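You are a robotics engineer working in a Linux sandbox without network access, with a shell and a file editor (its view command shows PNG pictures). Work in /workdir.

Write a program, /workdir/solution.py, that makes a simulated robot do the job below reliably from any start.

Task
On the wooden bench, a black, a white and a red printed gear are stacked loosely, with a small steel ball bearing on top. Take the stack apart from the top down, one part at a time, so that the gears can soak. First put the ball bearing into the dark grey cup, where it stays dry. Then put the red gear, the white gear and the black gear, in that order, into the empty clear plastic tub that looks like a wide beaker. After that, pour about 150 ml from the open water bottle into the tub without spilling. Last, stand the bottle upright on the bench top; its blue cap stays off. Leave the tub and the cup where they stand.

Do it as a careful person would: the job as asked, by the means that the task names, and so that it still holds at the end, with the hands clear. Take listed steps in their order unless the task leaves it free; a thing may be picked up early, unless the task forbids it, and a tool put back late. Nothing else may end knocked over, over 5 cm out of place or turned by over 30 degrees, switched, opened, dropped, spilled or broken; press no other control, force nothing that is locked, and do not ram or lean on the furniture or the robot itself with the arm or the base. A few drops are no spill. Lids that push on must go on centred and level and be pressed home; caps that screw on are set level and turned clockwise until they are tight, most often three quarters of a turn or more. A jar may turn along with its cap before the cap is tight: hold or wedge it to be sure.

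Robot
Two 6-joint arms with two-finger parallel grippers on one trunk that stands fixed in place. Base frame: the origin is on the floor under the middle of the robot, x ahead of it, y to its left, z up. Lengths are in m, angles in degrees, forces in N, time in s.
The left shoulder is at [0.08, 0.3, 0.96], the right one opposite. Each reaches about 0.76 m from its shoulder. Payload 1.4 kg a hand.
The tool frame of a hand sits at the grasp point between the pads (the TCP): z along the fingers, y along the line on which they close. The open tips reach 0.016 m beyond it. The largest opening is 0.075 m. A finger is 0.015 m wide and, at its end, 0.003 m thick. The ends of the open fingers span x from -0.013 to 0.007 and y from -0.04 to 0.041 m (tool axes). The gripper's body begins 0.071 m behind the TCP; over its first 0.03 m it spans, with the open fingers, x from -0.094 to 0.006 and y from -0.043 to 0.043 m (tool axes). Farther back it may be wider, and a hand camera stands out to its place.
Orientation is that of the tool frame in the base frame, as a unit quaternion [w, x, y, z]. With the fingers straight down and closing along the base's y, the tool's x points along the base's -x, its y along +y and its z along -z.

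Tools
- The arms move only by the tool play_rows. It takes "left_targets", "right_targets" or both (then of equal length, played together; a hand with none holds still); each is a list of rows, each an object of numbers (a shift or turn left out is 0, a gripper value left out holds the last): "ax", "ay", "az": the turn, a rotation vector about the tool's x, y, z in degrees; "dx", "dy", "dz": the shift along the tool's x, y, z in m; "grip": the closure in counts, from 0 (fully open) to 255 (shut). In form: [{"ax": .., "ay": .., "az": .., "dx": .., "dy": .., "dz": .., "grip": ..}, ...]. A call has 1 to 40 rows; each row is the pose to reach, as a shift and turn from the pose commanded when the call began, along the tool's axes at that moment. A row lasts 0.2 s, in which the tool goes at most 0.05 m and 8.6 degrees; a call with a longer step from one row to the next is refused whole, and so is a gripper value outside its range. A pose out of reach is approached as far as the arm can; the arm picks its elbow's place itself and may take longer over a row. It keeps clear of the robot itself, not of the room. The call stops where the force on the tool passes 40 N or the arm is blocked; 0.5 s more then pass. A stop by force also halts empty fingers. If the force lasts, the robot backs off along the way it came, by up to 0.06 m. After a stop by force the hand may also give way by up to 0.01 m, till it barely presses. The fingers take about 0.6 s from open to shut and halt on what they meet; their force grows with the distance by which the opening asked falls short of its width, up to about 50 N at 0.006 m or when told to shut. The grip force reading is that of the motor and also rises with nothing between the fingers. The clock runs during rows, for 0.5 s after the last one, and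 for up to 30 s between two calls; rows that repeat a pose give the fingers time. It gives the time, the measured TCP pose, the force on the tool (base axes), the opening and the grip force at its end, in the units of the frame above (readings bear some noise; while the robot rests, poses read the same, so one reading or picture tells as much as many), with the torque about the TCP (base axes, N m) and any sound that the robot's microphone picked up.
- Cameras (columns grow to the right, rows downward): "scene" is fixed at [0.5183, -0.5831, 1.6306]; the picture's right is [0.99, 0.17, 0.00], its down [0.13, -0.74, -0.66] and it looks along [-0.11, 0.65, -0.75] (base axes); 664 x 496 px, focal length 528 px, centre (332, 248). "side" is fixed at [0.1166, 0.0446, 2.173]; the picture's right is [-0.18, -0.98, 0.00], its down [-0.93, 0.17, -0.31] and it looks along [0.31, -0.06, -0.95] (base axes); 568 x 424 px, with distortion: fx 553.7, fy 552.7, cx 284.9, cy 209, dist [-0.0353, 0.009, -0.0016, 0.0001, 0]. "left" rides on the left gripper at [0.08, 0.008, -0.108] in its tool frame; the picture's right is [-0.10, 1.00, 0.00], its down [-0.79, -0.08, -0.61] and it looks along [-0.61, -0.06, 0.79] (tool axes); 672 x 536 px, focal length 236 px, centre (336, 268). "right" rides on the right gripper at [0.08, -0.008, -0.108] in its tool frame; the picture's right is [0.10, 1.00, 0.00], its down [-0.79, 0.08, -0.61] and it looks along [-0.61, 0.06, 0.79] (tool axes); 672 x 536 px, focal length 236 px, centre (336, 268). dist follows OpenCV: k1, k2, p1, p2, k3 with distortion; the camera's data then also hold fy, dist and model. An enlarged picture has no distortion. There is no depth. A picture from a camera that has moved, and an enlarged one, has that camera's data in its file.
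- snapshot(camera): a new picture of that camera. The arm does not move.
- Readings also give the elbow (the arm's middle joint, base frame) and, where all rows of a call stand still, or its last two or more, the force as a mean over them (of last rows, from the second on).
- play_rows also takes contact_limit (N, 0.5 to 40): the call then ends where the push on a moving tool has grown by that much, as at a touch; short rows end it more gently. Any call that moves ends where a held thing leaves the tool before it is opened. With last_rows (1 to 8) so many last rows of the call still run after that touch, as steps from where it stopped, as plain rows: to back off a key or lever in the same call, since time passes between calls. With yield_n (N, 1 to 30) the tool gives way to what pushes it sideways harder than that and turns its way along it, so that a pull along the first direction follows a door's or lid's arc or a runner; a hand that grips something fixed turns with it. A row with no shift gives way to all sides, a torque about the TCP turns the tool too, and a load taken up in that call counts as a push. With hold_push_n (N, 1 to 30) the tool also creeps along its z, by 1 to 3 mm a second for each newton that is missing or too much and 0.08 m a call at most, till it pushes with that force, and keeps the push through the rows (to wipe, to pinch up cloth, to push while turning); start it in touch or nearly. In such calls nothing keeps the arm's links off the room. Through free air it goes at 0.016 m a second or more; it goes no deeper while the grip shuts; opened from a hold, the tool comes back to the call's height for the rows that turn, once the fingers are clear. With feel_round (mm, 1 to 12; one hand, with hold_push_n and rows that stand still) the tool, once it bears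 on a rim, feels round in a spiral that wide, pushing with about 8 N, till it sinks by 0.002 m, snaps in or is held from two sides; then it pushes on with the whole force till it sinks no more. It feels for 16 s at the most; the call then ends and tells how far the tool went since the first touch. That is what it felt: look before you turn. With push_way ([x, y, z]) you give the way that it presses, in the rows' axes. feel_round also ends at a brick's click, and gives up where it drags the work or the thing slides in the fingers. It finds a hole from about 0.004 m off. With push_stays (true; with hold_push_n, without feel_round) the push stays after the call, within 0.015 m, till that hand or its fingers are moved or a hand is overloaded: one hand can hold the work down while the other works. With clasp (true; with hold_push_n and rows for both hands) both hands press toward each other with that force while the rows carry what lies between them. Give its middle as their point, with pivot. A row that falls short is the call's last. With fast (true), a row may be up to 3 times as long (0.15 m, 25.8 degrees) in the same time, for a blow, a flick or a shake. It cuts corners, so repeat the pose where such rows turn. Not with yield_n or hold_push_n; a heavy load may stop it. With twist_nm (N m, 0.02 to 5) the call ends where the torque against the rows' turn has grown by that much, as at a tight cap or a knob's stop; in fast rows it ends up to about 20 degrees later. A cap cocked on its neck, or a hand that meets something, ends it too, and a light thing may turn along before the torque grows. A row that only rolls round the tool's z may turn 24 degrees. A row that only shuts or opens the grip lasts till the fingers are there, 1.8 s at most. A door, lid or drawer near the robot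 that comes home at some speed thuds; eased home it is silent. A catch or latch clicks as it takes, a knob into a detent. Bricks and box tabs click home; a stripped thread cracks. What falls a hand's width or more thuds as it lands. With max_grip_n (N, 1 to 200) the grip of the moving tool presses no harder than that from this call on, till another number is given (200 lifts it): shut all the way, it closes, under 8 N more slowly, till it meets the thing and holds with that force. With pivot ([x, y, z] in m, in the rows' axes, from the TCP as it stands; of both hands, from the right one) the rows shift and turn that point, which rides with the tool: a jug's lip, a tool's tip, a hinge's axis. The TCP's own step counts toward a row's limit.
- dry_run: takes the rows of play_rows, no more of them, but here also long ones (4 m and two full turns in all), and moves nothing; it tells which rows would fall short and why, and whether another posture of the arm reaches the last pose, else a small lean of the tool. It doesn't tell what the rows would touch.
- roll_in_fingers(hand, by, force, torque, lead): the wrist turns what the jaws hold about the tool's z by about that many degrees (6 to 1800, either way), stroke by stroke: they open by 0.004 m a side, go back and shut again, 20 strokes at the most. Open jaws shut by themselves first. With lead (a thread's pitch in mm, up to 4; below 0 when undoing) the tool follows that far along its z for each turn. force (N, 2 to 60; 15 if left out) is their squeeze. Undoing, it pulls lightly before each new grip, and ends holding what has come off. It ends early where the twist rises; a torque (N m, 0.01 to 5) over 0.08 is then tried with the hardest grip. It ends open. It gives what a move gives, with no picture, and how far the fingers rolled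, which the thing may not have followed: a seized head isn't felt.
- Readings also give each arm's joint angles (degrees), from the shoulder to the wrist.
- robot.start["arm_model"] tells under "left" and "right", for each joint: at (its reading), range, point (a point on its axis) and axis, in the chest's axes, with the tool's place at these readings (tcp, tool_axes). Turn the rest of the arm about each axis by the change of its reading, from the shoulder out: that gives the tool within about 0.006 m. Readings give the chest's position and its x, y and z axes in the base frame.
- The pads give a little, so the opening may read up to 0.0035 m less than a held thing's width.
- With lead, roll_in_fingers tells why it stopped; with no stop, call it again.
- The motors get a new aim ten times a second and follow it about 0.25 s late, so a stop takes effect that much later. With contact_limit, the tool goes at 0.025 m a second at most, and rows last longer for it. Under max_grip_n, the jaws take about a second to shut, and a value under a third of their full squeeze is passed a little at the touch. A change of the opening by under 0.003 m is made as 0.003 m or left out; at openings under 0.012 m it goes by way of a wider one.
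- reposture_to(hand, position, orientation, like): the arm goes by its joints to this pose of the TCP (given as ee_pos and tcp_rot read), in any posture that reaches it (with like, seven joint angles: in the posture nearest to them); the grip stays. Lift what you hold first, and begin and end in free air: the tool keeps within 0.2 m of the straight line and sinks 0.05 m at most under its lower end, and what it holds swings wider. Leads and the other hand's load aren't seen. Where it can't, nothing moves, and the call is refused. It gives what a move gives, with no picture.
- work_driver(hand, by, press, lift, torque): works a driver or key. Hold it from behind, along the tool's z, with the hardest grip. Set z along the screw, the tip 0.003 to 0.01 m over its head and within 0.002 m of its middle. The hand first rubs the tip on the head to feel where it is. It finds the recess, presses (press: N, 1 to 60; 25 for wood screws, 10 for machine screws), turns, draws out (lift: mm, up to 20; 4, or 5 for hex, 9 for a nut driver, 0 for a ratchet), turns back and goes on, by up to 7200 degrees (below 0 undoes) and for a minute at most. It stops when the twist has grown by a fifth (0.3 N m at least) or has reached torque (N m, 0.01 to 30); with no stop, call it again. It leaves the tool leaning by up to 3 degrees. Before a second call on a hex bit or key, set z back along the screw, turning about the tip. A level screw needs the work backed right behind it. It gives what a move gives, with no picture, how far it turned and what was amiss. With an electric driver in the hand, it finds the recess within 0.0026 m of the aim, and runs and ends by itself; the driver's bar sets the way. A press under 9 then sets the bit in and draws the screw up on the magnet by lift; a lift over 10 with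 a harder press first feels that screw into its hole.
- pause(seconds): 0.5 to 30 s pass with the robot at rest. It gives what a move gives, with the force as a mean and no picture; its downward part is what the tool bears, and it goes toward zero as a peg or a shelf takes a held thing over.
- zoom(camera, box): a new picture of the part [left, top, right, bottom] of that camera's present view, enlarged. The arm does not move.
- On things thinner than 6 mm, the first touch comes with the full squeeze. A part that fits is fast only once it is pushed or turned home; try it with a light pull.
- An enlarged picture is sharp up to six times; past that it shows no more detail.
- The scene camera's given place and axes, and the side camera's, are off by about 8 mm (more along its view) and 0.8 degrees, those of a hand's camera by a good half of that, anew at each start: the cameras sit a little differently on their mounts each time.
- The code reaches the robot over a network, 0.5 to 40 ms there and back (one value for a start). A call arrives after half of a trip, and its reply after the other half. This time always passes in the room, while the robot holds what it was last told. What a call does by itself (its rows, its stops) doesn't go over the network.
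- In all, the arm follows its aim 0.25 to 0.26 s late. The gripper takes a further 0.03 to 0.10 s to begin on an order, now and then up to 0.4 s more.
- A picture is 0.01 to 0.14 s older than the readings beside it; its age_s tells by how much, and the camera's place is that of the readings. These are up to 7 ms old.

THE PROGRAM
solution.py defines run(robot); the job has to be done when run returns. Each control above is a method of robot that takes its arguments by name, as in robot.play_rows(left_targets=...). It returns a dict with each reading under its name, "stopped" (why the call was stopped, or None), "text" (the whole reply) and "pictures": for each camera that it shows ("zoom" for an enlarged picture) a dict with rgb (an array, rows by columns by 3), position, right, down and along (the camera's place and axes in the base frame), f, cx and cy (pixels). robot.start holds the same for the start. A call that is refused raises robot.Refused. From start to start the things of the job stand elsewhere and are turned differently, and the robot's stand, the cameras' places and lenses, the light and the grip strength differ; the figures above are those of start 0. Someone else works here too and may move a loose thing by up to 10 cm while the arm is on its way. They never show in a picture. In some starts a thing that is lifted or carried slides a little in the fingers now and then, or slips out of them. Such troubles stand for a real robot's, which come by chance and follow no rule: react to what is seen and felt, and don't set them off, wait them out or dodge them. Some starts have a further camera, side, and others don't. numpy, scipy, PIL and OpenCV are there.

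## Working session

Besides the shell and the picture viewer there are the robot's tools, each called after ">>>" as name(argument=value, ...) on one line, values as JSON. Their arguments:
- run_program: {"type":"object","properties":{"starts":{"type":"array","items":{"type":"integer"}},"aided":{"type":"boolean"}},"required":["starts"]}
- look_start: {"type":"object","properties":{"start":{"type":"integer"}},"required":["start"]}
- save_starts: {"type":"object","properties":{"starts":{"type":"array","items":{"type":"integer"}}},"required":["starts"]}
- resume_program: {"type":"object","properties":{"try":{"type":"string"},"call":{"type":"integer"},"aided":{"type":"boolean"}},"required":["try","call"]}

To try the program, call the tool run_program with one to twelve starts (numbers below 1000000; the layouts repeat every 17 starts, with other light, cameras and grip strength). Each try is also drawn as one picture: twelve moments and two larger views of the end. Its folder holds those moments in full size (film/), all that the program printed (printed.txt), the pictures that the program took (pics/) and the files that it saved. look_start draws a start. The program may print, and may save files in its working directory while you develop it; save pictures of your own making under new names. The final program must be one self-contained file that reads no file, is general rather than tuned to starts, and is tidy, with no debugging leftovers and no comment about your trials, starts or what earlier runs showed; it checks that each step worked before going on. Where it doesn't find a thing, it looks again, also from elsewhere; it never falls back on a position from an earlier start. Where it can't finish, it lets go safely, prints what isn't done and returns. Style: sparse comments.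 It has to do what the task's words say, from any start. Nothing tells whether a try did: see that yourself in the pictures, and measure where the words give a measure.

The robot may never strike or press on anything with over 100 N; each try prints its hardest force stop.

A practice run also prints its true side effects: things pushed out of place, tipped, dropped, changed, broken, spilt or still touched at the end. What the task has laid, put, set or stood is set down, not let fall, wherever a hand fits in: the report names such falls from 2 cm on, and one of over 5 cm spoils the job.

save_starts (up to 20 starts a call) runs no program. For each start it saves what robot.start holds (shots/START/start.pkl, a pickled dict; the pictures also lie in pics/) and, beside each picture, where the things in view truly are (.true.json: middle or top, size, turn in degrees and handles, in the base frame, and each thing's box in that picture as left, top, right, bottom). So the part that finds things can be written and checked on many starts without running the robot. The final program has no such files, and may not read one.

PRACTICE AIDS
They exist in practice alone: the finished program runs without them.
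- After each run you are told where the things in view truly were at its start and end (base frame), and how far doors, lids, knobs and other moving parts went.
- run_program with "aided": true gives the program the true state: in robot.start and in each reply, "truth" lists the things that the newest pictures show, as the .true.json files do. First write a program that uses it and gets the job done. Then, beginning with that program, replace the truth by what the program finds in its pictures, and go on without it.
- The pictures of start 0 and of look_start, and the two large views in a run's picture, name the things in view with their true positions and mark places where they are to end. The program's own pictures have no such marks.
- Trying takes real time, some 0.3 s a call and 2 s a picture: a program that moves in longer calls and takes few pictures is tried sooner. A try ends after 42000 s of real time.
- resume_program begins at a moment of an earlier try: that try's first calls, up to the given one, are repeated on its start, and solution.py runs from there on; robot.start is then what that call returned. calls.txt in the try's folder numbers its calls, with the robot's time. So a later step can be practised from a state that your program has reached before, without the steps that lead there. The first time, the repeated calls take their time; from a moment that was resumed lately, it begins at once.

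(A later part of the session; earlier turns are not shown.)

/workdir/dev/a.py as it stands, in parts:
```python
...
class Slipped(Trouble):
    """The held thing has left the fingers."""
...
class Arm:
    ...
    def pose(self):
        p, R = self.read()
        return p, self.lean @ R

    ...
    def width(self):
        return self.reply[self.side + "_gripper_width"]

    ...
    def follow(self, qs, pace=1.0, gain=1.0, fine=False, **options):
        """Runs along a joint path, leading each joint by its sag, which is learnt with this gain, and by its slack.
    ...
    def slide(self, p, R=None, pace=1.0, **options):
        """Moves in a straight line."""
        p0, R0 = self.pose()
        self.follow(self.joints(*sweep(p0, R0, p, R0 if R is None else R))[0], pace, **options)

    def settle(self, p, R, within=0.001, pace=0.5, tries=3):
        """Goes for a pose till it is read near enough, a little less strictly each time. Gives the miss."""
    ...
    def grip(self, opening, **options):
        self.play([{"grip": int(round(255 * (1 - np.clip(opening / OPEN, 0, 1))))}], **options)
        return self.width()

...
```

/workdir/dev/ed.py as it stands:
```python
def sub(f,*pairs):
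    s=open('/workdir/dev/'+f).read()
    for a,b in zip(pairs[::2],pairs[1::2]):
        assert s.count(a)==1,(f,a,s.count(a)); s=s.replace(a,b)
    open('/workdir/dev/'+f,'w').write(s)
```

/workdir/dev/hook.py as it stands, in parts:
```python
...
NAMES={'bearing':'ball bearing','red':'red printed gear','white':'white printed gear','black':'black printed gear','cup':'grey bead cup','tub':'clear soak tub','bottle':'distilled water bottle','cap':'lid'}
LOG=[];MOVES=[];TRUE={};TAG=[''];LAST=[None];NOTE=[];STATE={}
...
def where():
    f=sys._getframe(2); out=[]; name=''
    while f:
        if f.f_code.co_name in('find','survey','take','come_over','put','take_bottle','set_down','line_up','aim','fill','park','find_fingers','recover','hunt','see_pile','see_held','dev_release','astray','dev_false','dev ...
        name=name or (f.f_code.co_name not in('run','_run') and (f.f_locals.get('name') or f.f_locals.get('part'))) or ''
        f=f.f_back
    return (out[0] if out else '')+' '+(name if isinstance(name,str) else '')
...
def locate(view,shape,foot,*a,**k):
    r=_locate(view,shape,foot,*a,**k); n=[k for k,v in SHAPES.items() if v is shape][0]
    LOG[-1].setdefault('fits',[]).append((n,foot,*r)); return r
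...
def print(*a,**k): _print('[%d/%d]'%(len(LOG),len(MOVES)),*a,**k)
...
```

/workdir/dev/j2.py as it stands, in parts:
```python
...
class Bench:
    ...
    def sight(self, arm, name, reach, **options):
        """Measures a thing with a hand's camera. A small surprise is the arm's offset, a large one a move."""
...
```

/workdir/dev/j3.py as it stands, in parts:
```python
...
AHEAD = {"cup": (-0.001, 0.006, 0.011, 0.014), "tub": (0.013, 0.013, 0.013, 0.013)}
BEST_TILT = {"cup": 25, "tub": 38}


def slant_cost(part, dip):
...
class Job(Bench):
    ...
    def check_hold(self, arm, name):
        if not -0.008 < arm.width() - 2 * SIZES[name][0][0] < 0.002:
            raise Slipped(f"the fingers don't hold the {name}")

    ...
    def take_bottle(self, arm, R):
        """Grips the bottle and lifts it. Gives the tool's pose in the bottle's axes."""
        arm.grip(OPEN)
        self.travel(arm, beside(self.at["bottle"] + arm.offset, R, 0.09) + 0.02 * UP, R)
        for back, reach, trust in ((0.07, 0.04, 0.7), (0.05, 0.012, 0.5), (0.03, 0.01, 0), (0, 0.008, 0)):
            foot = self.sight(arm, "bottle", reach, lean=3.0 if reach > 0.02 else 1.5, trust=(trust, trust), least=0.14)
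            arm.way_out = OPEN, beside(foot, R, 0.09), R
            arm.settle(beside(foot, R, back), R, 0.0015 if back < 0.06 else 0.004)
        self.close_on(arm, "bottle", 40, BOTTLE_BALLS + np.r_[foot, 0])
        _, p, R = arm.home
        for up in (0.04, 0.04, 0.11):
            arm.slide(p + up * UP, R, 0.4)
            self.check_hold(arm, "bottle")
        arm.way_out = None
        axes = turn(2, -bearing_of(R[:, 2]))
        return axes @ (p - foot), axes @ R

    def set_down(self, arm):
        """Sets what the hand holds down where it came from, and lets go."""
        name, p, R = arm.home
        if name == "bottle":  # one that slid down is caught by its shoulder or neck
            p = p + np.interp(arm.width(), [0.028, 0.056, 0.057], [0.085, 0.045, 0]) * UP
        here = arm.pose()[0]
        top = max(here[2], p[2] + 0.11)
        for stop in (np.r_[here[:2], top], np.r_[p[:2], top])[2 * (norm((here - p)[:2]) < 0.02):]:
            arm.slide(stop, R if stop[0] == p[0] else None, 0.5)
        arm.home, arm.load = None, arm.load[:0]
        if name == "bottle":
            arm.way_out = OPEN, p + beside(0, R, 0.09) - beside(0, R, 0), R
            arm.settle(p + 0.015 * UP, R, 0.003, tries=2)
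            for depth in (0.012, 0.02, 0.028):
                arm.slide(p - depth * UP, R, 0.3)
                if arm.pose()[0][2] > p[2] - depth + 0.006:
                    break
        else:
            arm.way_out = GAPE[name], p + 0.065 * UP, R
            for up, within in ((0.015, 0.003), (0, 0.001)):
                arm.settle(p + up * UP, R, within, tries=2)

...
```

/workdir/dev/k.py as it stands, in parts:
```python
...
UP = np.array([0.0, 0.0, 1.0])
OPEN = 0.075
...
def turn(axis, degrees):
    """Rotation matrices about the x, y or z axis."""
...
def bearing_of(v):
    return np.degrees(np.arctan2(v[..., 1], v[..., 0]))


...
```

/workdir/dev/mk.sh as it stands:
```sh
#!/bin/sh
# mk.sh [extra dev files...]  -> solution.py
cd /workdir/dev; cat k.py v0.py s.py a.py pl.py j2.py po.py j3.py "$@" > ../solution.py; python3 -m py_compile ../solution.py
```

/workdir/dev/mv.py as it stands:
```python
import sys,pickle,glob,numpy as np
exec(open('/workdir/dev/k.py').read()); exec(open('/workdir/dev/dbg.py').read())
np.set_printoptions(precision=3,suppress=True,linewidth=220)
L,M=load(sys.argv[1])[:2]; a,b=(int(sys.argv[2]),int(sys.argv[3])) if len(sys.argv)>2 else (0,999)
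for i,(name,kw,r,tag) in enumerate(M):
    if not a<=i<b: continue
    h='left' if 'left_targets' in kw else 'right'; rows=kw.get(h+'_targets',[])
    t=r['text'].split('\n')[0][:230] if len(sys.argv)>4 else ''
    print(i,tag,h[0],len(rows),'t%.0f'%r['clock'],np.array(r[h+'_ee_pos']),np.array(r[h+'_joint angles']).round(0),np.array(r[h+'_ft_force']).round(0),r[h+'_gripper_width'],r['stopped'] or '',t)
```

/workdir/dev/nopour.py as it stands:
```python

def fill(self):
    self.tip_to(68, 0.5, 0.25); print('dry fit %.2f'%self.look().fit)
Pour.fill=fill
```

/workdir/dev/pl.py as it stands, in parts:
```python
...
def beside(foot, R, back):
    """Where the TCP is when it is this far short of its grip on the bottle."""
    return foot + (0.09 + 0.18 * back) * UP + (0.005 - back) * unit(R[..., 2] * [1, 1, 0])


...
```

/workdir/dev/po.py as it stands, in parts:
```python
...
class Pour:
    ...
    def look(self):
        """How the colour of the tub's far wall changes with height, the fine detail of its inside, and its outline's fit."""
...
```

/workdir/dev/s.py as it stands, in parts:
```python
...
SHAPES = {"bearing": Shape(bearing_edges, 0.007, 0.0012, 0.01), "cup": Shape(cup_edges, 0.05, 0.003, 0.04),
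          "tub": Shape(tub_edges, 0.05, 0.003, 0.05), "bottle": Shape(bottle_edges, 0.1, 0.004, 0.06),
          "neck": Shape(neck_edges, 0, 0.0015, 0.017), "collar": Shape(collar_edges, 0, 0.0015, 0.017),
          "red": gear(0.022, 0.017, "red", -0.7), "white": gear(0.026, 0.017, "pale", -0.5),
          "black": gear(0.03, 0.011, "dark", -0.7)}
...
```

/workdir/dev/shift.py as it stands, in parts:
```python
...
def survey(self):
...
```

>>> run_program(starts=[235,236,237,238,239,240,241,242])

```text
start 235: the program ran to its end; ended at 436 s after 246 calls; force stops 0; side effects: none; picture: runs/032_start235/film.png
truly, at the start (base frame, m): ball bearing middle [0.59, 0.02, 0.907], turned -90.0 degrees; grey bead cup middle [0.506, 0.149, 0.888], turned -52.0 degrees; red printed gear middle [0.59, 0.02, 0.894], turned -90.0 degrees; clear soak tub middle [0.629, -0.094, 0.888], turned -122.0 degrees; white printed gear middle [0.59, 0.02, 0.874], turned -90.0 degrees; black printed gear middle [0.59, 0.02, 0.857], turned -90.0 degrees; distilled water bottle middle [0.591, -0.259, 0.944], turned -107.0 degrees; finishing bench top top [0.73, 0.16, 0.85], turned -90.0 degrees; lid middle [0.65, -0.33, 0.858], turned -90.0 degrees; support scrap middle [0.745, 0.173, 0.86], turned -97.0 degrees; tools drawer middle [0.673, 0.41, 0.652], slid to 0.0 (shut 0.0, open 0.38); sponge middle [0.78, 0.29, 0.866]; grey printed cover plate middle [0.78, -0.345, 0.86], turned 0.0 degrees; sanding block middle [0.79, -0.24, 0.865], turned -5.0 degrees; yellow scrap tray middle [0.775, 0.165, 0.87], turned 0.0 degrees; support scrap middle [0.775, 0.165, 0.86], turned -88.0 degrees
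truly, at the end (base frame, m): ball bearing middle [0.512, 0.15, 0.857], turned -51.0 degrees; grey bead cup middle [0.504, 0.148, 0.888], turned -53.0 degrees; red printed gear middle [0.639, -0.098, 0.864], turned -98.0 degrees; clear soak tub middle [0.626, -0.101, 0.888], turned -122.0 degrees; white printed gear middle [0.639, -0.096, 0.884], turned -87.0 degrees; black printed gear middle [0.635, -0.098, 0.901], turned -83.0 degrees; distilled water bottle middle [0.606, -0.262, 0.944], turned -113.0 degrees; finishing bench top top [0.73, 0.16, 0.85], turned -90.0 degrees; lid middle [0.65, -0.33, 0.858], turned -90.0 degrees
truly, parts that move: tools drawer slides from 0 (shut) to 380 (open) mm: 0 at the start, 0 to 0 on the way, 0 at the end; brass insert of the white block slides from 0 (shut) to 6 (open) mm: 0 at the start, 0 to 0 on the way, 0 at the end; brass insert of the green block slides from 0 (shut) to 6 (open) mm: 0 at the start, 0 to 0 on the way, 0 at the end; brass insert of the grey block slides from 0 (shut) to 6 (open) mm: 0 at the start, 0 to 0 on the way, 0 at the end; insert press switch turns from -35 (shut) to 35 (open) degrees: -35 at the start, -35 to -35 on the way, -35 at the end
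[11/6] staged 0 cup [65.3  2.   0. ]
[49/85] staged 3 stack [75.7 22.8  0. ]
[50/87] the black isn't where it was expected
[57/90] the black isn't where it was expected
[75/122] staged 4 bottle [49.9 54.4  0. ]
[76/124] the right camera doesn't see the bottle
[91/143] dry fit 0.36
[92/154] Done, with about 0 ml poured.
[92/154] cpu 27 clock 436

start 236: the program ran to its end; ended at 463 s after 255 calls; force stops 0; side effects: none; picture: runs/032_start236/film.png
truly, at the start (base frame, m): ball bearing middle [0.54, 0.02, 0.907], turned -90.0 degrees; grey bead cup middle [0.582, 0.138, 0.888], turned 76.0 degrees; red printed gear middle [0.54, 0.02, 0.894], turned -90.0 degrees; clear soak tub middle [0.575, -0.181, 0.888], turned 169.0 degrees; white printed gear middle [0.54, 0.02, 0.874], turned -90.0 degrees; black printed gear middle [0.54, 0.02, 0.857], turned -90.0 degrees; distilled water bottle middle [0.508, -0.308, 0.944], turned 20.0 degrees; finishing bench top top [0.68, 0.16, 0.85], turned -90.0 degrees; lid middle [0.6, -0.33, 0.858], turned -90.0 degrees; support scrap middle [0.695, 0.173, 0.86], turned -97.0 degrees; sponge middle [0.73, 0.29, 0.866]; tools drawer middle [0.623, 0.41, 0.652], slid to 0.0 (shut 0.0, open 0.38); yellow scrap tray middle [0.725, 0.165, 0.87], turned 0.0 degrees; support scrap middle [0.725, 0.165, 0.86], turned -88.0 degrees; support scrap middle [0.755, 0.157, 0.86], turned -79.0 degrees; kitchen scale tare button middle [0.714, 0.525, 0.869], slid to -0.0 (shut 0.0, open 0.002)
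truly, at the end (base frame, m): ball bearing middle [0.581, 0.135, 0.857], turned -79.0 degrees; grey bead cup middle [0.58, 0.135, 0.888], turned 77.0 degrees; red printed gear middle [0.584, -0.18, 0.864], turned -111.0 degrees; clear soak tub middle [0.568, -0.186, 0.888], turned 171.0 degrees; white printed gear middle [0.554, -0.188, 0.876], turned -111.0 degrees; black printed gear middle [0.554, -0.19, 0.896], turned -118.0 degrees; distilled water bottle middle [0.544, -0.32, 0.944], turned 24.0 degrees; finishing bench top top [0.68, 0.16, 0.85], turned -90.0 degrees; lid middle [0.6, -0.33, 0.858], turned -90.0 degrees
truly, parts that move: tools drawer slides from 0 (shut) to 380 (open) mm: 0 at the start, 0 to 0 on the way, 0 at the end; kitchen scale tare button slides from 0 (shut) to 2 (open) mm: -0 at the start, -0 to -0 on the way, -0 at the end; brass insert of the green block slides from 0 (shut) to 6 (open) mm: 0 at the start, 0 to 0 on the way, 0 at the end; brass insert of the grey block slides from 0 (shut) to 6 (open) mm: 0 at the start, 0 to 0 on the way, 0 at the end; brass insert of the white block slides from 0 (shut) to 6 (open) mm: 0 at the start, 0 to 0 on the way, 0 at the end; dryer dial turns from -35 (shut) to 35 (open) degrees: -35 at the start, -35 to -35 on the way, -35 at the end
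[11/6] staged 0 stack [-16.6 -40.6   0. ]
[37/65] staged 2 stack [-14.6 -26.7   0. ]
[38/67] the white isn't where it was expected
[69/132] staged 4 bottle [ 78.  -24.6   0. ]
[70/134] the right camera doesn't see the bottle
[85/155] dry fit 0.33
[88/167] Done, with about 0 ml poured.
[88/167] cpu 24 clock 463

start 237: the program ran to its end; ended at 357 s after 220 calls; force stops 0; side effects: none; picture: runs/032_start237/film.png
truly, at the start (base frame, m): ball bearing middle [0.59, 0.02, 0.907], turned -90.0 degrees; grey bead cup middle [0.572, 0.107, 0.888], turned -173.0 degrees; red printed gear middle [0.59, 0.02, 0.894], turned -90.0 degrees; clear soak tub middle [0.518, -0.144, 0.888], turned 104.0 degrees; white printed gear middle [0.59, 0.02, 0.874], turned -90.0 degrees; black printed gear middle [0.59, 0.02, 0.857], turned -90.0 degrees; distilled water bottle middle [0.66, -0.24, 0.944], turned 102.0 degrees; finishing bench top top [0.73, 0.16, 0.85], turned -90.0 degrees; lid middle [0.65, -0.33, 0.858], turned -90.0 degrees; white filament offcut middle [0.735, -0.41, 0.851], turned -110.0 degrees; support scrap middle [0.745, 0.173, 0.86], turned -97.0 degrees; tools drawer middle [0.673, 0.41, 0.652], slid to 0.0 (shut 0.0, open 0.38); sponge middle [0.78, 0.29, 0.866]; grey printed cover plate middle [0.78, -0.345, 0.86], turned 0.0 degrees; sanding block middle [0.79, -0.24, 0.865], turned -5.0 degrees; yellow scrap tray middle [0.775, 0.165, 0.87], turned 0.0 degrees
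truly, at the end (base frame, m): ball bearing middle [0.573, 0.1, 0.857], turned -74.0 degrees; grey bead cup middle [0.572, 0.107, 0.888], turned -173.0 degrees; red printed gear middle [0.529, -0.144, 0.864], turned -100.0 degrees; clear soak tub middle [0.516, -0.154, 0.888], turned 106.0 degrees; white printed gear middle [0.527, -0.147, 0.884], turned -105.0 degrees; black printed gear middle [0.522, -0.151, 0.901], turned -99.0 degrees; distilled water bottle middle [0.664, -0.238, 0.944], turned 103.0 degrees; finishing bench top top [0.73, 0.16, 0.85], turned -90.0 degrees; lid middle [0.65, -0.33, 0.858], turned -90.0 degrees
truly, parts that move: tools drawer slides from 0 (shut) to 380 (open) mm: 0 at the start, 0 to 0 on the way, 0 at the end; brass insert of the green block slides from 0 (shut) to 6 (open) mm: 0 at the start, 0 to 0 on the way, 0 at the end; brass insert of the white block slides from 0 (shut) to 6 (open) mm: 0 at the start, 0 to 0 on the way, 0 at the end; brass insert of the grey block slides from 0 (shut) to 6 (open) mm: 0 at the start, 0 to 0 on the way, 0 at the end; insert press switch turns from -35 (shut) to 35 (open) degrees: -35 at the start, -35 to -35 on the way, -35 at the end; dryer dial turns from -35 (shut) to 35 (open) degrees: -35 at the start, -35 to -35 on the way, -35 at the end
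[11/6] staged 0 stack [ 51.7 -46.9   0. ]
[12/8] the bearing isn't where it was expected
[44/54] staged 2 stack [  7.1 -29.9   0. ]
[45/56] the white isn't where it was expected
[76/99] staged 4 bottle [-33.4  34.7   0. ]
[77/101] the bottle isn't where it was expected
[90/119] dry fit 0.46
[91/129] Done, with about 0 ml poured.
[91/129] cpu 25 clock 357

start 238: the program ran to its end; ended at 362 s after 208 calls; force stops 0; side effects: none; picture: runs/032_start238/film.png
truly, at the start (base frame, m): ball bearing middle [0.54, -0.03, 0.907], turned -90.0 degrees; grey bead cup middle [0.502, 0.136, 0.888], turned -101.0 degrees; red printed gear middle [0.54, -0.03, 0.894], turned -90.0 degrees; clear soak tub middle [0.488, -0.242, 0.888], turned 26.0 degrees; white printed gear middle [0.54, -0.03, 0.874], turned -90.0 degrees; black printed gear middle [0.54, -0.03, 0.857], turned -90.0 degrees; distilled water bottle middle [0.635, -0.195, 0.944], turned -22.0 degrees; finishing bench top top [0.68, 0.11, 0.85], turned -90.0 degrees; lid middle [0.6, -0.38, 0.858], turned -90.0 degrees; tools drawer middle [0.623, 0.36, 0.652], slid to 0.0 (shut 0.0, open 0.38); sponge middle [0.73, 0.24, 0.866]; support scrap middle [0.695, 0.123, 0.86], turned -97.0 degrees; kitchen scale tare button middle [0.714, 0.475, 0.869], slid to -0.0 (shut 0.0, open 0.002); yellow scrap tray middle [0.725, 0.115, 0.87], turned 0.0 degrees; support scrap middle [0.725, 0.115, 0.86], turned -88.0 degrees; support scrap middle [0.755, 0.107, 0.86], turned -79.0 degrees
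truly, at the end (base frame, m): ball bearing middle [0.504, 0.137, 0.857], turned -73.0 degrees; grey bead cup middle [0.502, 0.137, 0.888], turned -101.0 degrees; red printed gear middle [0.504, -0.242, 0.864], turned -114.0 degrees; clear soak tub middle [0.493, -0.242, 0.888], turned 26.0 degrees; white printed gear middle [0.503, -0.242, 0.884], turned -113.0 degrees; black printed gear middle [0.505, -0.241, 0.901], turned -96.0 degrees; distilled water bottle middle [0.639, -0.194, 0.944], turned -23.0 degrees; finishing bench top top [0.68, 0.11, 0.85], turned -90.0 degrees; lid middle [0.6, -0.38, 0.858], turned -90.0 degrees; white filament offcut middle [0.685, -0.46, 0.851], turned -110.0 degrees
truly, parts that move: tools drawer slides from 0 (shut) to 380 (open) mm: 0 at the start, 0 to 0 on the way, 0 at the end; kitchen scale tare button slides from 0 (shut) to 2 (open) mm: -0 at the start, -0 to -0 on the way, -0 at the end; brass insert of the grey block slides from 0 (shut) to 6 (open) mm: 0 at the start, 0 to 0 on the way, 0 at the end; brass insert of the green block slides from 0 (shut) to 6 (open) mm: 0 at the start, 0 to 0 on the way, 0 at the end; brass insert of the white block slides from 0 (shut) to 6 (open) mm: 0 at the start, 0 to 0 on the way, 0 at the end; insert press switch turns from -35 (shut) to 35 (open) degrees: -35 at the start, -35 to -35 on the way, -35 at the end
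[12/6] staged 0 cup [  2.9 -32.6   0. ]
[47/74] staged 3 stack [-28.1  54.2   0. ]
[48/76] the black isn't where it was expected
[64/105] staged 4 tub [-34.9 -15.4   0. ]
[74/122] dry fit 0.40
[75/133] Done, with about 0 ml poured.
[75/133] cpu 21 clock 362

start 239: the program ran to its end; ended at 452 s after 271 calls; force stops 0; side effects: none; picture: runs/032_start239/film.png
truly, at the start (base frame, m): ball bearing middle [0.54, 0.07, 0.907], turned -90.0 degrees; grey bead cup middle [0.506, 0.191, 0.888], turned 105.0 degrees; red printed gear middle [0.54, 0.07, 0.894], turned -90.0 degrees; clear soak tub middle [0.442, -0.042, 0.888], turned -91.0 degrees; white printed gear middle [0.54, 0.07, 0.874], turned -90.0 degrees; black printed gear middle [0.54, 0.07, 0.857], turned -90.0 degrees; distilled water bottle middle [0.504, -0.189, 0.944], turned 80.0 degrees; finishing bench top top [0.68, 0.21, 0.85], turned -90.0 degrees; lid middle [0.6, -0.28, 0.858], turned -90.0 degrees; support scrap middle [0.695, 0.223, 0.86], turned -97.0 degrees; sponge middle [0.73, 0.34, 0.866]; grey printed cover plate middle [0.73, -0.295, 0.86], turned 0.0 degrees; yellow scrap tray middle [0.725, 0.215, 0.87], turned 0.0 degrees; support scrap middle [0.725, 0.215, 0.86], turned -88.0 degrees; pliers middle [0.718, -0.452, 0.858], turned -82.0 degrees; tools drawer middle [0.623, 0.46, 0.652], slid to 0.0 (shut 0.0, open 0.38)
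truly, at the end (base frame, m): ball bearing middle [0.504, 0.193, 0.857], turned -91.0 degrees; grey bead cup middle [0.506, 0.192, 0.888], turned 105.0 degrees; red printed gear middle [0.458, -0.053, 0.864], turned -103.0 degrees; clear soak tub middle [0.445, -0.043, 0.888], turned -92.0 degrees; white printed gear middle [0.457, -0.05, 0.884], turned -92.0 degrees; black printed gear middle [0.454, -0.048, 0.901], turned -111.0 degrees; distilled water bottle middle [0.513, -0.19, 0.944], turned 79.0 degrees; finishing bench top top [0.68, 0.21, 0.85], turned -90.0 degrees; lid middle [0.6, -0.28, 0.858], turned -90.0 degrees; pliers middle [0.718, -0.452, 0.858], turned -82.0 degrees
truly, parts that move: tools drawer slides from 0 (shut) to 380 (open) mm: 0 at the start, 0 to 0 on the way, 0 at the end; brass insert of the grey block slides from 0 (shut) to 6 (open) mm: 0 at the start, 0 to 0 on the way, 0 at the end; dryer dial turns from -35 (shut) to 35 (open) degrees: -35 at the start, -35 to -35 on the way, -35 at the end; brass insert of the green block slides from 0 (shut) to 6 (open) mm: 0 at the start, 0 to 0 on the way, 0 at the end; brass insert of the white block slides from 0 (shut) to 6 (open) mm: 0 at the start, 0 to 0 on the way, 0 at the end
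[28/27] staged 1 tub [ 39.5 -47.4   0. ]
[51/50] staged 2 stack [ 10.2 -31.    0. ]
[66/74] the black isn't where it was expected
[82/101] staged 4 tub [ 64.7 -10.6   0. ]
[91/117] the bottle's neck isn't seen over the tub
[108/151] dry fit 0.38
[109/162] Done, with about 0 ml poured.
[109/162] cpu 29 clock 452

start 240: the program ran to its end; ended at 346 s after 215 calls; force stops 0; side effects: none; picture: runs/032_start240/film.png
truly, at the start (base frame, m): ball bearing middle [0.54, 0.02, 0.907], turned -90.0 degrees; grey bead cup middle [0.513, 0.23, 0.888], turned -148.0 degrees; red printed gear middle [0.54, 0.02, 0.894], turned -90.0 degrees; clear soak tub middle [0.478, -0.169, 0.888], turned -103.0 degrees; white printed gear middle [0.54, 0.02, 0.874], turned -90.0 degrees; black printed gear middle [0.54, 0.02, 0.857], turned -90.0 degrees; distilled water bottle middle [0.588, -0.179, 0.944], turned 171.0 degrees; finishing bench top top [0.68, 0.16, 0.85], turned -90.0 degrees; lid middle [0.6, -0.33, 0.858], turned -90.0 degrees; support scrap middle [0.695, 0.173, 0.86], turned -97.0 degrees; sponge middle [0.73, 0.29, 0.866]; grey printed cover plate middle [0.73, -0.345, 0.86], turned 0.0 degrees; tools drawer middle [0.623, 0.41, 0.652], slid to 0.0 (shut 0.0, open 0.38); sanding block middle [0.74, -0.24, 0.865], turned -5.0 degrees; yellow scrap tray middle [0.725, 0.165, 0.87], turned 0.0 degrees; support scrap middle [0.725, 0.165, 0.86], turned -88.0 degrees
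truly, at the end (base frame, m): ball bearing middle [0.513, 0.231, 0.857], turned -72.0 degrees; grey bead cup middle [0.514, 0.231, 0.888], turned -148.0 degrees; red printed gear middle [0.494, -0.168, 0.864], turned -113.0 degrees; clear soak tub middle [0.479, -0.173, 0.888], turned -101.0 degrees; white printed gear middle [0.493, -0.168, 0.884], turned -111.0 degrees; black printed gear middle [0.489, -0.169, 0.901], turned -104.0 degrees; distilled water bottle middle [0.592, -0.179, 0.944], turned 171.0 degrees; finishing bench top top [0.68, 0.16, 0.85], turned -90.0 degrees; lid middle [0.6, -0.33, 0.858], turned -90.0 degrees
truly, parts that move: tools drawer slides from 0 (shut) to 380 (open) mm: 0 at the start, 0 to 0 on the way, 0 at the end; dryer dial turns from -35 (shut) to 35 (open) degrees: -35 at the start, -35 to -35 on the way, -35 at the end; brass insert of the white block slides from 0 (shut) to 6 (open) mm: 0 at the start, 0 to 0 on the way, 0 at the end; brass insert of the green block slides from 0 (shut) to 6 (open) mm: 0 at the start, 0 to 0 on the way, 0 at the end; brass insert of the grey block slides from 0 (shut) to 6 (open) mm: 0 at the start, 0 to 0 on the way, 0 at the end; insert press switch turns from -35 (shut) to 35 (open) degrees: -35 at the start, -35 to -35 on the way, -35 at the end
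[11/6] staged 0 cup [  4.3 -94.    0. ]
[41/52] staged 2 tub [  8.9 -63.3   0. ]
[68/101] staged 4 bottle [32.1 10.2  0. ]
[69/103] the bottle isn't where it was expected
[82/122] dry fit 0.45
[83/132] Done, with about 0 ml poured.
[83/132] cpu 24 clock 346

start 241: the program ran to its end; ended at 353 s after 227 calls; force stops 0; side effects: none; picture: runs/032_start241/film.png
truly, at the start (base frame, m): ball bearing middle [0.54, 0.07, 0.907], turned -90.0 degrees; grey bead cup middle [0.58, 0.168, 0.888], turned 17.0 degrees; red printed gear middle [0.54, 0.07, 0.894], turned -90.0 degrees; clear soak tub middle [0.472, -0.036, 0.888], turned 179.0 degrees; white printed gear middle [0.54, 0.07, 0.874], turned -90.0 degrees; black printed gear middle [0.54, 0.07, 0.857], turned -90.0 degrees; distilled water bottle middle [0.534, -0.18, 0.944], turned -135.0 degrees; finishing bench top top [0.68, 0.21, 0.85], turned -90.0 degrees; lid middle [0.6, -0.28, 0.858], turned -90.0 degrees; support scrap middle [0.695, 0.223, 0.86], turned -97.0 degrees; grey printed cover plate middle [0.73, -0.295, 0.86], turned 0.0 degrees; sponge middle [0.73, 0.34, 0.866]; yellow scrap tray middle [0.725, 0.215, 0.87], turned 0.0 degrees; support scrap middle [0.725, 0.215, 0.86], turned -88.0 degrees; pliers middle [0.718, -0.452, 0.858], turned -82.0 degrees; sanding block middle [0.74, -0.19, 0.865], turned -5.0 degrees
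truly, at the end (base frame, m): ball bearing middle [0.578, 0.169, 0.857], turned -97.0 degrees; grey bead cup middle [0.58, 0.169, 0.888], turned 16.0 degrees; red printed gear middle [0.481, -0.045, 0.864], turned -99.0 degrees; clear soak tub middle [0.473, -0.038, 0.888], turned 179.0 degrees; white printed gear middle [0.482, -0.045, 0.884], turned -108.0 degrees; black printed gear middle [0.48, -0.042, 0.901], turned -112.0 degrees; distilled water bottle middle [0.564, -0.173, 0.944], turned -127.0 degrees; finishing bench top top [0.68, 0.21, 0.85], turned -90.0 degrees; lid middle [0.6, -0.28, 0.858], turned -90.0 degrees
truly, parts that move: dryer dial turns from -35 (shut) to 35 (open) degrees: -35 at the start, -35 to -35 on the way, -35 at the end; brass insert of the white block slides from 0 (shut) to 6 (open) mm: 0 at the start, 0 to 0 on the way, 0 at the end; brass insert of the green block slides from 0 (shut) to 6 (open) mm: 0 at the start, 0 to 0 on the way, 0 at the end; brass insert of the grey block slides from 0 (shut) to 6 (open) mm: 0 at the start, 0 to 0 on the way, 0 at the end; insert press switch turns from -35 (shut) to 35 (open) degrees: -35 at the start, -35 to -35 on the way, -35 at the end
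[13/6] staged 0 stack [-84.   19.6   0. ]
[14/8] the left camera doesn't see the bearing
[51/49] staged 2 stack [-58.2  28.3   0. ]
[52/51] the white isn't where it was expected
[83/96] staged 4 bottle [-57.9  -5.3   0. ]
[84/98] the bottle isn't where it was expected
[97/119] dry fit 0.41
[98/129] Done, with about 0 ml poured.
[98/129] cpu 24 clock 353

start 242: the program ran to its end; ended at 477 s after 270 calls; force stops 0; side effects: none; picture: runs/032_start242/film.png
truly, at the start (base frame, m): ball bearing middle [0.59, 0.02, 0.907], turned -90.0 degrees; grey bead cup middle [0.555, 0.173, 0.888], turned 23.0 degrees; red printed gear middle [0.59, 0.02, 0.894], turned -90.0 degrees; clear soak tub middle [0.566, -0.102, 0.888], turned -158.0 degrees; white printed gear middle [0.59, 0.02, 0.874], turned -90.0 degrees; black printed gear middle [0.59, 0.02, 0.857], turned -90.0 degrees; distilled water bottle middle [0.575, -0.241, 0.944], turned -128.0 degrees; finishing bench top top [0.73, 0.16, 0.85], turned -90.0 degrees; lid middle [0.65, -0.33, 0.858], turned -90.0 degrees; support scrap middle [0.745, 0.173, 0.86], turned -97.0 degrees; tools drawer middle [0.673, 0.41, 0.652], slid to 0.0 (shut 0.0, open 0.38); sponge middle [0.78, 0.29, 0.866]; grey printed cover plate middle [0.78, -0.345, 0.86], turned 0.0 degrees; sanding block middle [0.79, -0.24, 0.865], turned -5.0 degrees; yellow scrap tray middle [0.775, 0.165, 0.87], turned 0.0 degrees; support scrap middle [0.775, 0.165, 0.86], turned -88.0 degrees
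truly, at the end (base frame, m): ball bearing middle [0.555, 0.174, 0.857], turned -75.0 degrees; grey bead cup middle [0.555, 0.174, 0.888], turned 24.0 degrees; red printed gear middle [0.588, -0.096, 0.864], turned -84.0 degrees; clear soak tub middle [0.578, -0.098, 0.888], turned -160.0 degrees; white printed gear middle [0.591, -0.093, 0.884], turned -66.0 degrees; black printed gear middle [0.589, -0.095, 0.901], turned -71.0 degrees; distilled water bottle middle [0.587, -0.237, 0.944], turned -127.0 degrees; finishing bench top top [0.73, 0.16, 0.85], turned -90.0 degrees; lid middle [0.65, -0.33, 0.858], turned -90.0 degrees
truly, parts that move: tools drawer slides from 0 (shut) to 380 (open) mm: 0 at the start, 0 to 0 on the way, 0 at the end; brass insert of the white block slides from 0 (shut) to 6 (open) mm: 0 at the start, 0 to 0 on the way, 0 at the end; brass insert of the green block slides from 0 (shut) to 6 (open) mm: 0 at the start, 0 to 0 on the way, 0 at the end; brass insert of the grey block slides from 0 (shut) to 6 (open) mm: 0 at the start, 0 to 0 on the way, 0 at the end; insert press switch turns from -35 (shut) to 35 (open) degrees: -35 at the start, -35 to -35 on the way, -35 at the end; dryer dial turns from -35 (shut) to 35 (open) degrees: -35 at the start, -35 to -35 on the way, -35 at the end
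[22/32] staged 1 tub [50.7 16.8  0. ]
[37/60] the white isn't where it was expected
[56/87] staged 3 stack [79.1 45.   0. ]
[57/89] the black isn't where it was expected
[75/115] staged 4 tub [-61.3  -4.3   0. ]
[84/134] the bottle's neck isn't seen over the tub
[99/160] dry fit 0.39
[100/170] Done, with about 0 ml poured.
[100/170] cpu 28 clock 477
```

```bash
cd /workdir/dev; python3 mv.py 32:241 96 130 | cut -c1-130; echo; python3 mv.py 32:236 132 170 | cut -c1-130
```

```text
96 take_bottle  r 1 t259 [ 0.278 -0.4    0.999] [-26. -15.   0. 113.  63.  85. -15.] [0. 0. 0.] 0.075  
97 take_bottle  r 15 t263 [ 0.403 -0.198  0.973] [ 16. -22.   0. 149. -14.  90.  -0.] [-1.  2.  2.] 0.075  
98 park  r 13 t266 [ 0.28  -0.399  0.999] [-25. -15.   0. 113.  62.  85. -14.] [-0.  2. -2.] 0.075  
99 take_bottle  r 1 t268 [ 0.28  -0.399  0.999] [-25. -15.   0. 113.  62.  85. -14.] [-2.  2. -3.] 0.075  
100 take_bottle  r 16 t272 [ 0.452 -0.182  0.979] [ 25.  -7.   0. 136. -14. 114.  10.] [-2. -3.  2.] 0.075  
101 take_bottle  r 12 t275 [ 0.469 -0.176  0.957] [ 25.  -0.   0. 138. -25. 115.  10.] [-0. -0.  0.] 0.075  
102 take_bottle  r 11 t278 [ 0.489 -0.177  0.952] [ 24.   4.   0. 134. -26. 113.   9.] [ 0.  0. -0.] 0.075  
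103 take_bottle  r 11 t281 [ 0.51  -0.18   0.946] [ 22.   9.   0. 131. -27. 112.   8.] [-0.  1.  1.] 0.075  
104 take_bottle  r 10 t283 [ 0.51  -0.179  0.947] [ 22.   9.   0. 130. -27. 112.   8.] [-2. -1. -1.] 0.075  
105 take_bottle  r 12 t286 [ 0.541 -0.176  0.945] [ 21.  15.   0. 124. -28. 110.   8.] [-4. -0.  1.] 0.075  
106 take_bottle  r 10 t289 [ 0.541 -0.176  0.944] [ 20.  15.   0. 124. -27. 110.   7.] [ 0. -0. -0.] 0.075  
107 take_bottle  r 10 t292 [ 0.541 -0.177  0.942] [ 20.  15.   0. 124. -27. 110.   7.] [-2. -1. -0.] 0.075  
108 take_bottle bottle r 1 t293 [ 0.541 -0.177  0.942] [ 20.  15.   0. 124. -27. 110.   7.] [ 1.  1. -0.] 0.06  
109 take_bottle  r 5 t294 [ 0.529 -0.181  0.953] [ 20.  12.   0. 121. -15. 110.   7.] [ 0.  1. -7.] 0.06  
110 take_bottle  r 4 t296 [ 0.54  -0.177  0.979] [ 20.  11.   0. 119. -17. 110.   8.] [ 1.  1. -6.] 0.06  
111 take_bottle  r 8 t298 [ 0.541 -0.176  1.052] [ 20.   6.   0. 108.  -3. 110.   7.] [-1. -1. -6.] 0.06  
112 line_up  r 36 t306 [ 0.467 -0.122  1.052] [  7.  12.   0.  92.  37.  31. -51.] [-0.  1. -4.] 0.06  
113 line_up  l 18 t310 [0.406 0.119 1.103] [ 18.  10.   0.  71.  69.  57. -42.] [-5.  2. -4.] 0.062  
114 aim  r 19 t315 [ 0.458 -0.124  0.992] [ 21.  17.   0.  85.  53.  70. -63.] [-1. -1. -1.] 0.06  
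115 aim  r 7 t317 [ 0.468 -0.13   0.974] [ 25.  22.   0.  82.  55.  84. -63.] [ 1. -1. -2.] 0.06  
116 aim  r 7 t319 [ 0.468 -0.131  0.951] [ 30.  25.   0.  83.  53.  98. -62.] [4. 3. 0.] 0.06  
117 aim  r 3 t320 [ 0.464 -0.132  0.94 ] [ 33.  28.   0.  83.  54. 104. -62.] [-4. -4. -5.] 0.06  
118 fill  r 2 t321 [ 0.465 -0.13   0.947] [ 32.  26.   0.  83.  54. 101. -62.] [ 4.  3. -2.] 0.06  
119   r 30 t328 [ 0.465 -0.122  1.045] [  8.  14.   0.  88.  43.  34. -52.] [ 6. -0. -2.] 0.06  
120 park  l 18 t332 [0.28  0.399 1.002] [-25. -16.   0. 113.  63.  84. -15.] [4. 1. 3.] 0.062  
121 recover  r 1 t333 [ 0.465 -0.123  1.045] [  8.  14.   0.  88.  43.  34. -52.] [ 6.  0. -1.] 0.06  
122 set_down bottle r 1 t333 [ 0.463 -0.122  1.048] [  8.  14.   0.  88.  44.  34. -52.] [-1.  0. -6.] 0.06  
123 set_down bottle r 35 t341 [ 0.536 -0.172  1.043] [ 20.   6.   0. 108.   1. 108.   7.] [-0. -2. -3.] 0.06  
124 set_down bottle r 17 t345 [ 0.541 -0.176  0.957] [ 21.  14.   0. 122. -23. 111.   8.] [-3. -2. -3.] 0.06  
125 set_down bottle r 4 t346 [ 0.548 -0.174  0.948] [ 20.  16.   0. 124. -32. 110.   8.] [-0.  1.  4.] 0.06  
126 park  r 1 t347 [ 0.549 -0.173  0.951] [ 20.  16.   0. 124. -32. 110.   8.] [-1.  0.  1.] 0.075  
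127 park  r 9 t349 [ 0.455 -0.174  0.968] [ 27.  -4.   0. 140. -24. 117.  10.] [ 2.  0. -3.] 0.075  
128 park  r 15 t353 [ 0.28  -0.398  0.998] [-25. -14.   0. 113.  63.  85. -14.] [-4.  2. -6.] 0.075  

132 take_bottle  r 1 t360 [ 0.28  -0.401  1.005] [-26. -15.   0. 112.  64.  84. -15.] [ 2. -0.  2.] 0.0748  
133 take_bottle  r 12 t364 [ 0.503 -0.318  0.982] [ -2.  -2.   0. 132. -17.  91.   0.] [ 0. -2.  4.] 0.0748  
134 park  r 12 t367 [ 0.28  -0.398  1.001] [-25. -16.   0. 113.  63.  85. -14.] [ 2.  1. -2.] 0.0748  
135 take_bottle  r 1 t370 [ 0.28  -0.398  1.001] [-25. -16.   0. 113.  63.  85. -14.] [ 1.  0. -2.] 0.0748  
136 take_bottle  r 15 t374 [ 0.439 -0.258  0.982] [ 23.  -7.   0. 132.  -1. 137.  26.] [-2. -2.  0.] 0.0748  
137 take_bottle  r 11 t377 [ 0.446 -0.27   0.967] [ 20.  -6.   0. 138. -13. 136.  24.] [-3. -3. -1.] 0.0748  
138 take_bottle  r 11 t380 [ 0.464 -0.281  0.965] [ 17.  -3.   0. 137. -18. 133.  22.] [-2.  0.  0.] 0.0748  
139 take_bottle  r 10 t382 [ 0.466 -0.282  0.962] [ 17.  -2.   0. 137. -19. 132.  22.] [ 1.  1. -0.] 0.0748  
140 take_bottle  r 11 t385 [ 0.482 -0.294  0.961] [ 14.   1.   0. 135. -21. 130.  20.] [-1.  1.  0.] 0.0748  
141 take_bottle  r 12 t388 [ 0.509 -0.308  0.957] [ 10.   6.   0. 131. -23. 126.  18.] [-2.  0. -1.] 0.0748  
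142 take_bottle  r 10 t391 [ 0.51  -0.307  0.954] [ 10.   7.   0. 131. -23. 127.  18.] [ 2.  0. -0.] 0.0748  
143 take_bottle bottle r 1 t392 [ 0.51  -0.307  0.954] [ 10.   7.   0. 131. -24. 126.  18.] [0. 0. 1.] 0.0606  
144 take_bottle  r 5 t394 [ 0.504 -0.308  0.987] [ 10.   2.   0. 126. -12. 127.  18.] [-0. -0.  0.] 0.0602  
145 take_bottle  r 2 t395 [ 0.506 -0.308  0.986] [ 10.   3.   0. 126. -12. 127.  18.] [-5. -2. -0.] 0.0599  
146 take_bottle  r 9 t397 [ 0.509 -0.307  1.053] [ 10.  -1.   0. 113.   4. 126.  18.] [-0.  0. -5.] 0.0599  
147 line_up  r 40 t406 [ 0.591 -0.279  1.061] [-12.  37.   0.  56.  50.  27. -54.] [-10.   6.  -9.] 0.0599  
148 line_up  r 1 t407 [ 0.592 -0.279  1.062] [-12.  38.   0.  52.  54.  27. -56.] [-11.   6.  -8.] 0.0599  
149 line_up  l 23 t412 [ 0.53  -0.004  1.06 ] [ 26.  41.   0.  41.  54.  57. -31.] [-10.   4.  -5.] 0.0236  
150 aim  r 19 t417 [ 0.581 -0.282  1.   ] [ -2.  35.   0.  58.  59.  64. -71.] [ 5. -1. -3.] 0.0599  
151 aim  r 6 t418 [ 0.584 -0.29   0.987] [  2.  35.   0.  61.  56.  78. -73.] [ 8.  0. -1.] 0.0598  
152 aim  r 10 t421 [ 0.614 -0.283  0.97 ] [  9.  48.   0.  44.  62.  99. -72.] [ 4.  0. -2.] 0.0598  
153 aim  r 4 t423 [ 0.611 -0.284  0.949] [ 10.  48.   0.  50.  59. 106. -72.] [-5. -2. -5.] 0.0598  
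154 fill  r 2 t424 [ 0.612 -0.286  0.966] [  9.  48.   0.  46.  61. 102. -72.] [-1. -0. -5.] 0.0598  
155   r 30 t430 [ 0.608 -0.275  1.05 ] [ -9.  54.   0.  21.  75.  36. -59.] [ 2.  0. -4.] 0.0598  
156 park  l 23 t436 [0.28  0.399 1.   ] [-26. -15.   0. 113.  63.  84. -15.] [3. 1. 2.] 0.0236  
157 recover  r 1 t436 [ 0.608 -0.275  1.05 ] [ -9.  54.   0.  21.  75.  36. -59.] [ 2. -0. -4.] 0.0598  
158 set_down bottle r 2 t437 [ 0.599 -0.274  1.069] [ -9.  51.   0.  23.  75.  36. -59.] [ 4. -0. -2.] 0.0598  
159 set_down bottle r 40 t446 [ 0.517 -0.299  1.06 ] [ 10.   0.   0. 109.   8. 122.  17.] [-4. -1. -6.] 0.0598  
160 set_down bottle r 1 t446 [ 0.516 -0.299  1.06 ] [ 10.   0.   0. 109.   8. 123.  17.] [-4. -1. -5.] 0.0598  
161 set_down bottle r 17 t450 [ 0.516 -0.306  0.99 ] [ 11.   4.   0. 128. -22. 128.  18.] [-0. -1.  0.] 0.0598  
162 set_down bottle r 12 t453 [ 0.516 -0.309  0.99 ] [ 10.   4.   0. 128. -22. 128.  18.] [-2. -0.  1.] 0.0598  
163 set_down bottle r 7 t455 [ 0.525 -0.313  0.987] [ 10.   7.   0. 130. -32. 129.  17.] [-3. -1. 11.] 0.0598  
164 park  r 1 t456 [ 0.509 -0.308  0.937] [ 10.  10.   0. 132. -26. 127.  18.] [-0. -0.  2.] 0.0748  
165 park  r 9 t459 [ 0.431 -0.26   0.971] [ 23.  -9.   0. 140. -11. 137.  26.] [5. 1. 0.] 0.0748  
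166 park  r 16 t463 [ 0.279 -0.398  0.997] [-25. -15.   0. 114.  63.  85. -14.] [-2.  3. -3.] 0.0748  
```

```bash
cd /workdir/dev; cp j3.py j3_f.py; cp po.py po_f.py; cat ed.py; cat > e.py <<'EOF'
from ed import sub
sub('j3.py','''BEST_TILT = {"cup": 25, "tub": 38}
''','''BEST_TILT = {"cup": 25, "tub": 38}
BOTTLE_SAG = np.array([0, 1.4, 1.7, 2.8, 0, 0])
''')
sub('j3.py','''        for up in (0.04, 0.04, 0.11):
            arm.slide(p + up * UP, R, 0.4)
            self.check_hold(arm, "bottle")
        arm.way_out = None
        axes = turn(2, -bearing_of(R[:, 2]))
        return axes @ (p - foot), axes @ R
''','''        arm.follow([arm.goal - BOTTLE_SAG], 0.3, gain=0)
        for up in (0.03, 0.11):
            arm.slide(p + up * UP, R, 0.4)
            self.check_hold(arm, "bottle")
        slid = self.slid(arm)
        if slid > 0.012:
            raise Slipped("the bottle has slid down in the fingers")
        arm.way_out = None
        axes = turn(2, -bearing_of(R[:, 2]))
        return axes @ (p - foot) + slid * UP, axes @ R

    def slid(self, arm):
        """How far the upright bottle has slid down in the fingers, by their opening at its shoulder or else by sight."""
        if arm.width() < 0.056:
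            return np.interp(arm.width(), [0.028, 0.056], [0.085, 0.045])
        p, R = arm.pose()
        foot = p - beside(0, R, 0)
        found, _, fit = locate(arm.look(p, 10), SHAPES["bottle"], foot - 0.02 * UP, reach=0.03, depth=0.006, lean=4.0)
        return (foot - found)[2] if fit > 0.14 else 0.0
''')
sub('j3.py','''        if name == "bottle":  # one that slid down is caught by its shoulder or neck
            p = p + np.interp(arm.width(), [0.028, 0.056, 0.057], [0.085, 0.045, 0]) * UP
        here = arm.pose()[0]
        top = max(here[2], p[2] + 0.11)
''','''        here = arm.pose()[0]
        top = max(here[2], p[2] + (0.11 if arm.width() > 0.056 else 0.19))
''')
sub('j3.py','''            arm.way_out = OPEN, p + beside(0, R, 0.09) - beside(0, R, 0), R
            arm.settle(p + 0.015 * UP, R, 0.003, tries=2)
            for depth in (0.012, 0.02, 0.028):
                arm.slide(p - depth * UP, R, 0.3)
                if arm.pose()[0][2] > p[2] - depth + 0.006:
                    break
''','''            p = p + self.slid(arm) * UP
            arm.way_out = OPEN, p + beside(0, R, 0.09) - beside(0, R, 0), R
            arm.settle(p + 0.012 * UP, R, 0.003, tries=2)
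            arm.slide(p - 0.004 * UP, R, 0.3)
            arm.follow([arm.goal + 0.6 * BOTTLE_SAG], 0.3, gain=0)
''')
sub('j3.py','''        top = max(here[2], p[2] + (0.11 if arm.width() > 0.056 else 0.19))
''','''        top = max(here[2], p[2] + 0.11 + (self.slid(arm) if name == "bottle" else 0))
''')
EOF
PYTHONPATH=. python3 e.py; grep -n "def set_down" -A26 j3.py
```

```text
def sub(f,*pairs):
    s=open('/workdir/dev/'+f).read()
    for a,b in zip(pairs[::2],pairs[1::2]):
        assert s.count(a)==1,(f,a,s.count(a)); s=s.replace(a,b)
    open('/workdir/dev/'+f,'w').write(s)
256:    def set_down(self, arm):
257-        """Sets what the hand holds down where it came from, and lets go."""
258-        name, p, R = arm.home
259-        here = arm.pose()[0]
260-        top = max(here[2], p[2] + 0.11 + (self.slid(arm) if name == "bottle" else 0))
261-        for stop in (np.r_[here[:2], top], np.r_[p[:2], top])[2 * (norm((here - p)[:2]) < 0.02):]:
262-            arm.slide(stop, R if stop[0] == p[0] else None, 0.5)
263-        arm.home, arm.load = None, arm.load[:0]
264-        if name == "bottle":
265-            p = p + self.slid(arm) * UP
266-            arm.way_out = OPEN, p + beside(0, R, 0.09) - beside(0, R, 0), R
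267-            arm.settle(p + 0.012 * UP, R, 0.003, tries=2)
268-            arm.slide(p - 0.004 * UP, R, 0.3)
269-            arm.follow([arm.goal + 0.6 * BOTTLE_SAG], 0.3, gain=0)
270-        else:
271-            arm.way_out = GAPE[name], p + 0.065 * UP, R
272-            for up, within in ((0.015, 0.003), (0, 0.001)):
273-                arm.settle(p + up * UP, R, within, tries=2)
274-
275-    def gap(self):
276-        """The bearing at which there is most room between the gears and the tub's wall."""
277-        return bearing_of(-self.pile["tub"])
278-
279-    def plan_pour(self, arm, hold):
280-        """The bearing of the pour and the hand's turn about the bottle."""
281-        s = 1 if arm.side == "right" else -1
282-        way, spin = choices(s * np.arange(30, 151, 10), s * np.arange(-60, 21, 5))
```

```bash
cd /workdir/dev; cat > e.py <<'EOF'
from ed import sub
sub('j3.py','''        here = arm.pose()[0]
        top = max(here[2], p[2] + 0.11 + (self.slid(arm) if name == "bottle" else 0))
''','''        here, p = arm.pose()[0], p + (self.slid(arm) if name == "bottle" else 0) * UP
        top = max(here[2], p[2] + 0.11)
''','''            p = p + self.slid(arm) * UP
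''','')
sub('hook.py',"'gauge'):","'gauge','slid'):")
EOF
PYTHONPATH=. python3 e.py
cat > onlyb.py <<'EOF'

# ---- dev: bottle only, with a staged slide at every other start
def move_part(self,part,vessel):
    if part=='bearing': self.survey()
    self.done[part]=vessel; self.pile['tub']=np.array([.013,0,0])
Job.move_part=move_part
_slid=Job.slid
def slid(self,arm):
    r=_slid(self,arm); p,R=arm.pose(); f=LOG[-1].get('fits',[[0]*5])[-1]
    out='slid %.1f fit %.2f'%(r*1000,f[4])
    if TRUE:
        t=TRUE[NAMES['bottle']]; out+=' true middle-tcp %s %s'%((np.array(t['centre'])-p)*1000,{k:v for k,v in t.items() if k in('tilt','size')})
    if np.ndim(f[3]): out+=' lean %s'%(np.degrees(f[3][:,2]@turn(2,bearing_of(R[:,2])))[:2])
    print(out); return r
Job.slid=slid
_close=Job.close_on
STAGE=[1]
def close_on(self,arm,name,force,balls):
    _close(self,arm,name,force,balls)
    if TRUE: print('gripped: true middle-tcp',(np.array(TRUE[NAMES['bottle']]['centre'])-arm.pose()[0])*1000)
    k=int(self.robot.start['pictures']['scene']['rgb'].astype(np.int64).sum())%4
    if STAGE and k:
        STAGE.pop(); up=(0,.008,.025,.04)[k]; p,R=arm.pose(); arm.grip(OPEN); arm.settle(p+up*UP,R); arm.grip(0); print('staged',up)
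Job.close_on=close_on
EOF
./mk.sh nopour.py onlyb.py hook.py
```

```text
(no output)
```

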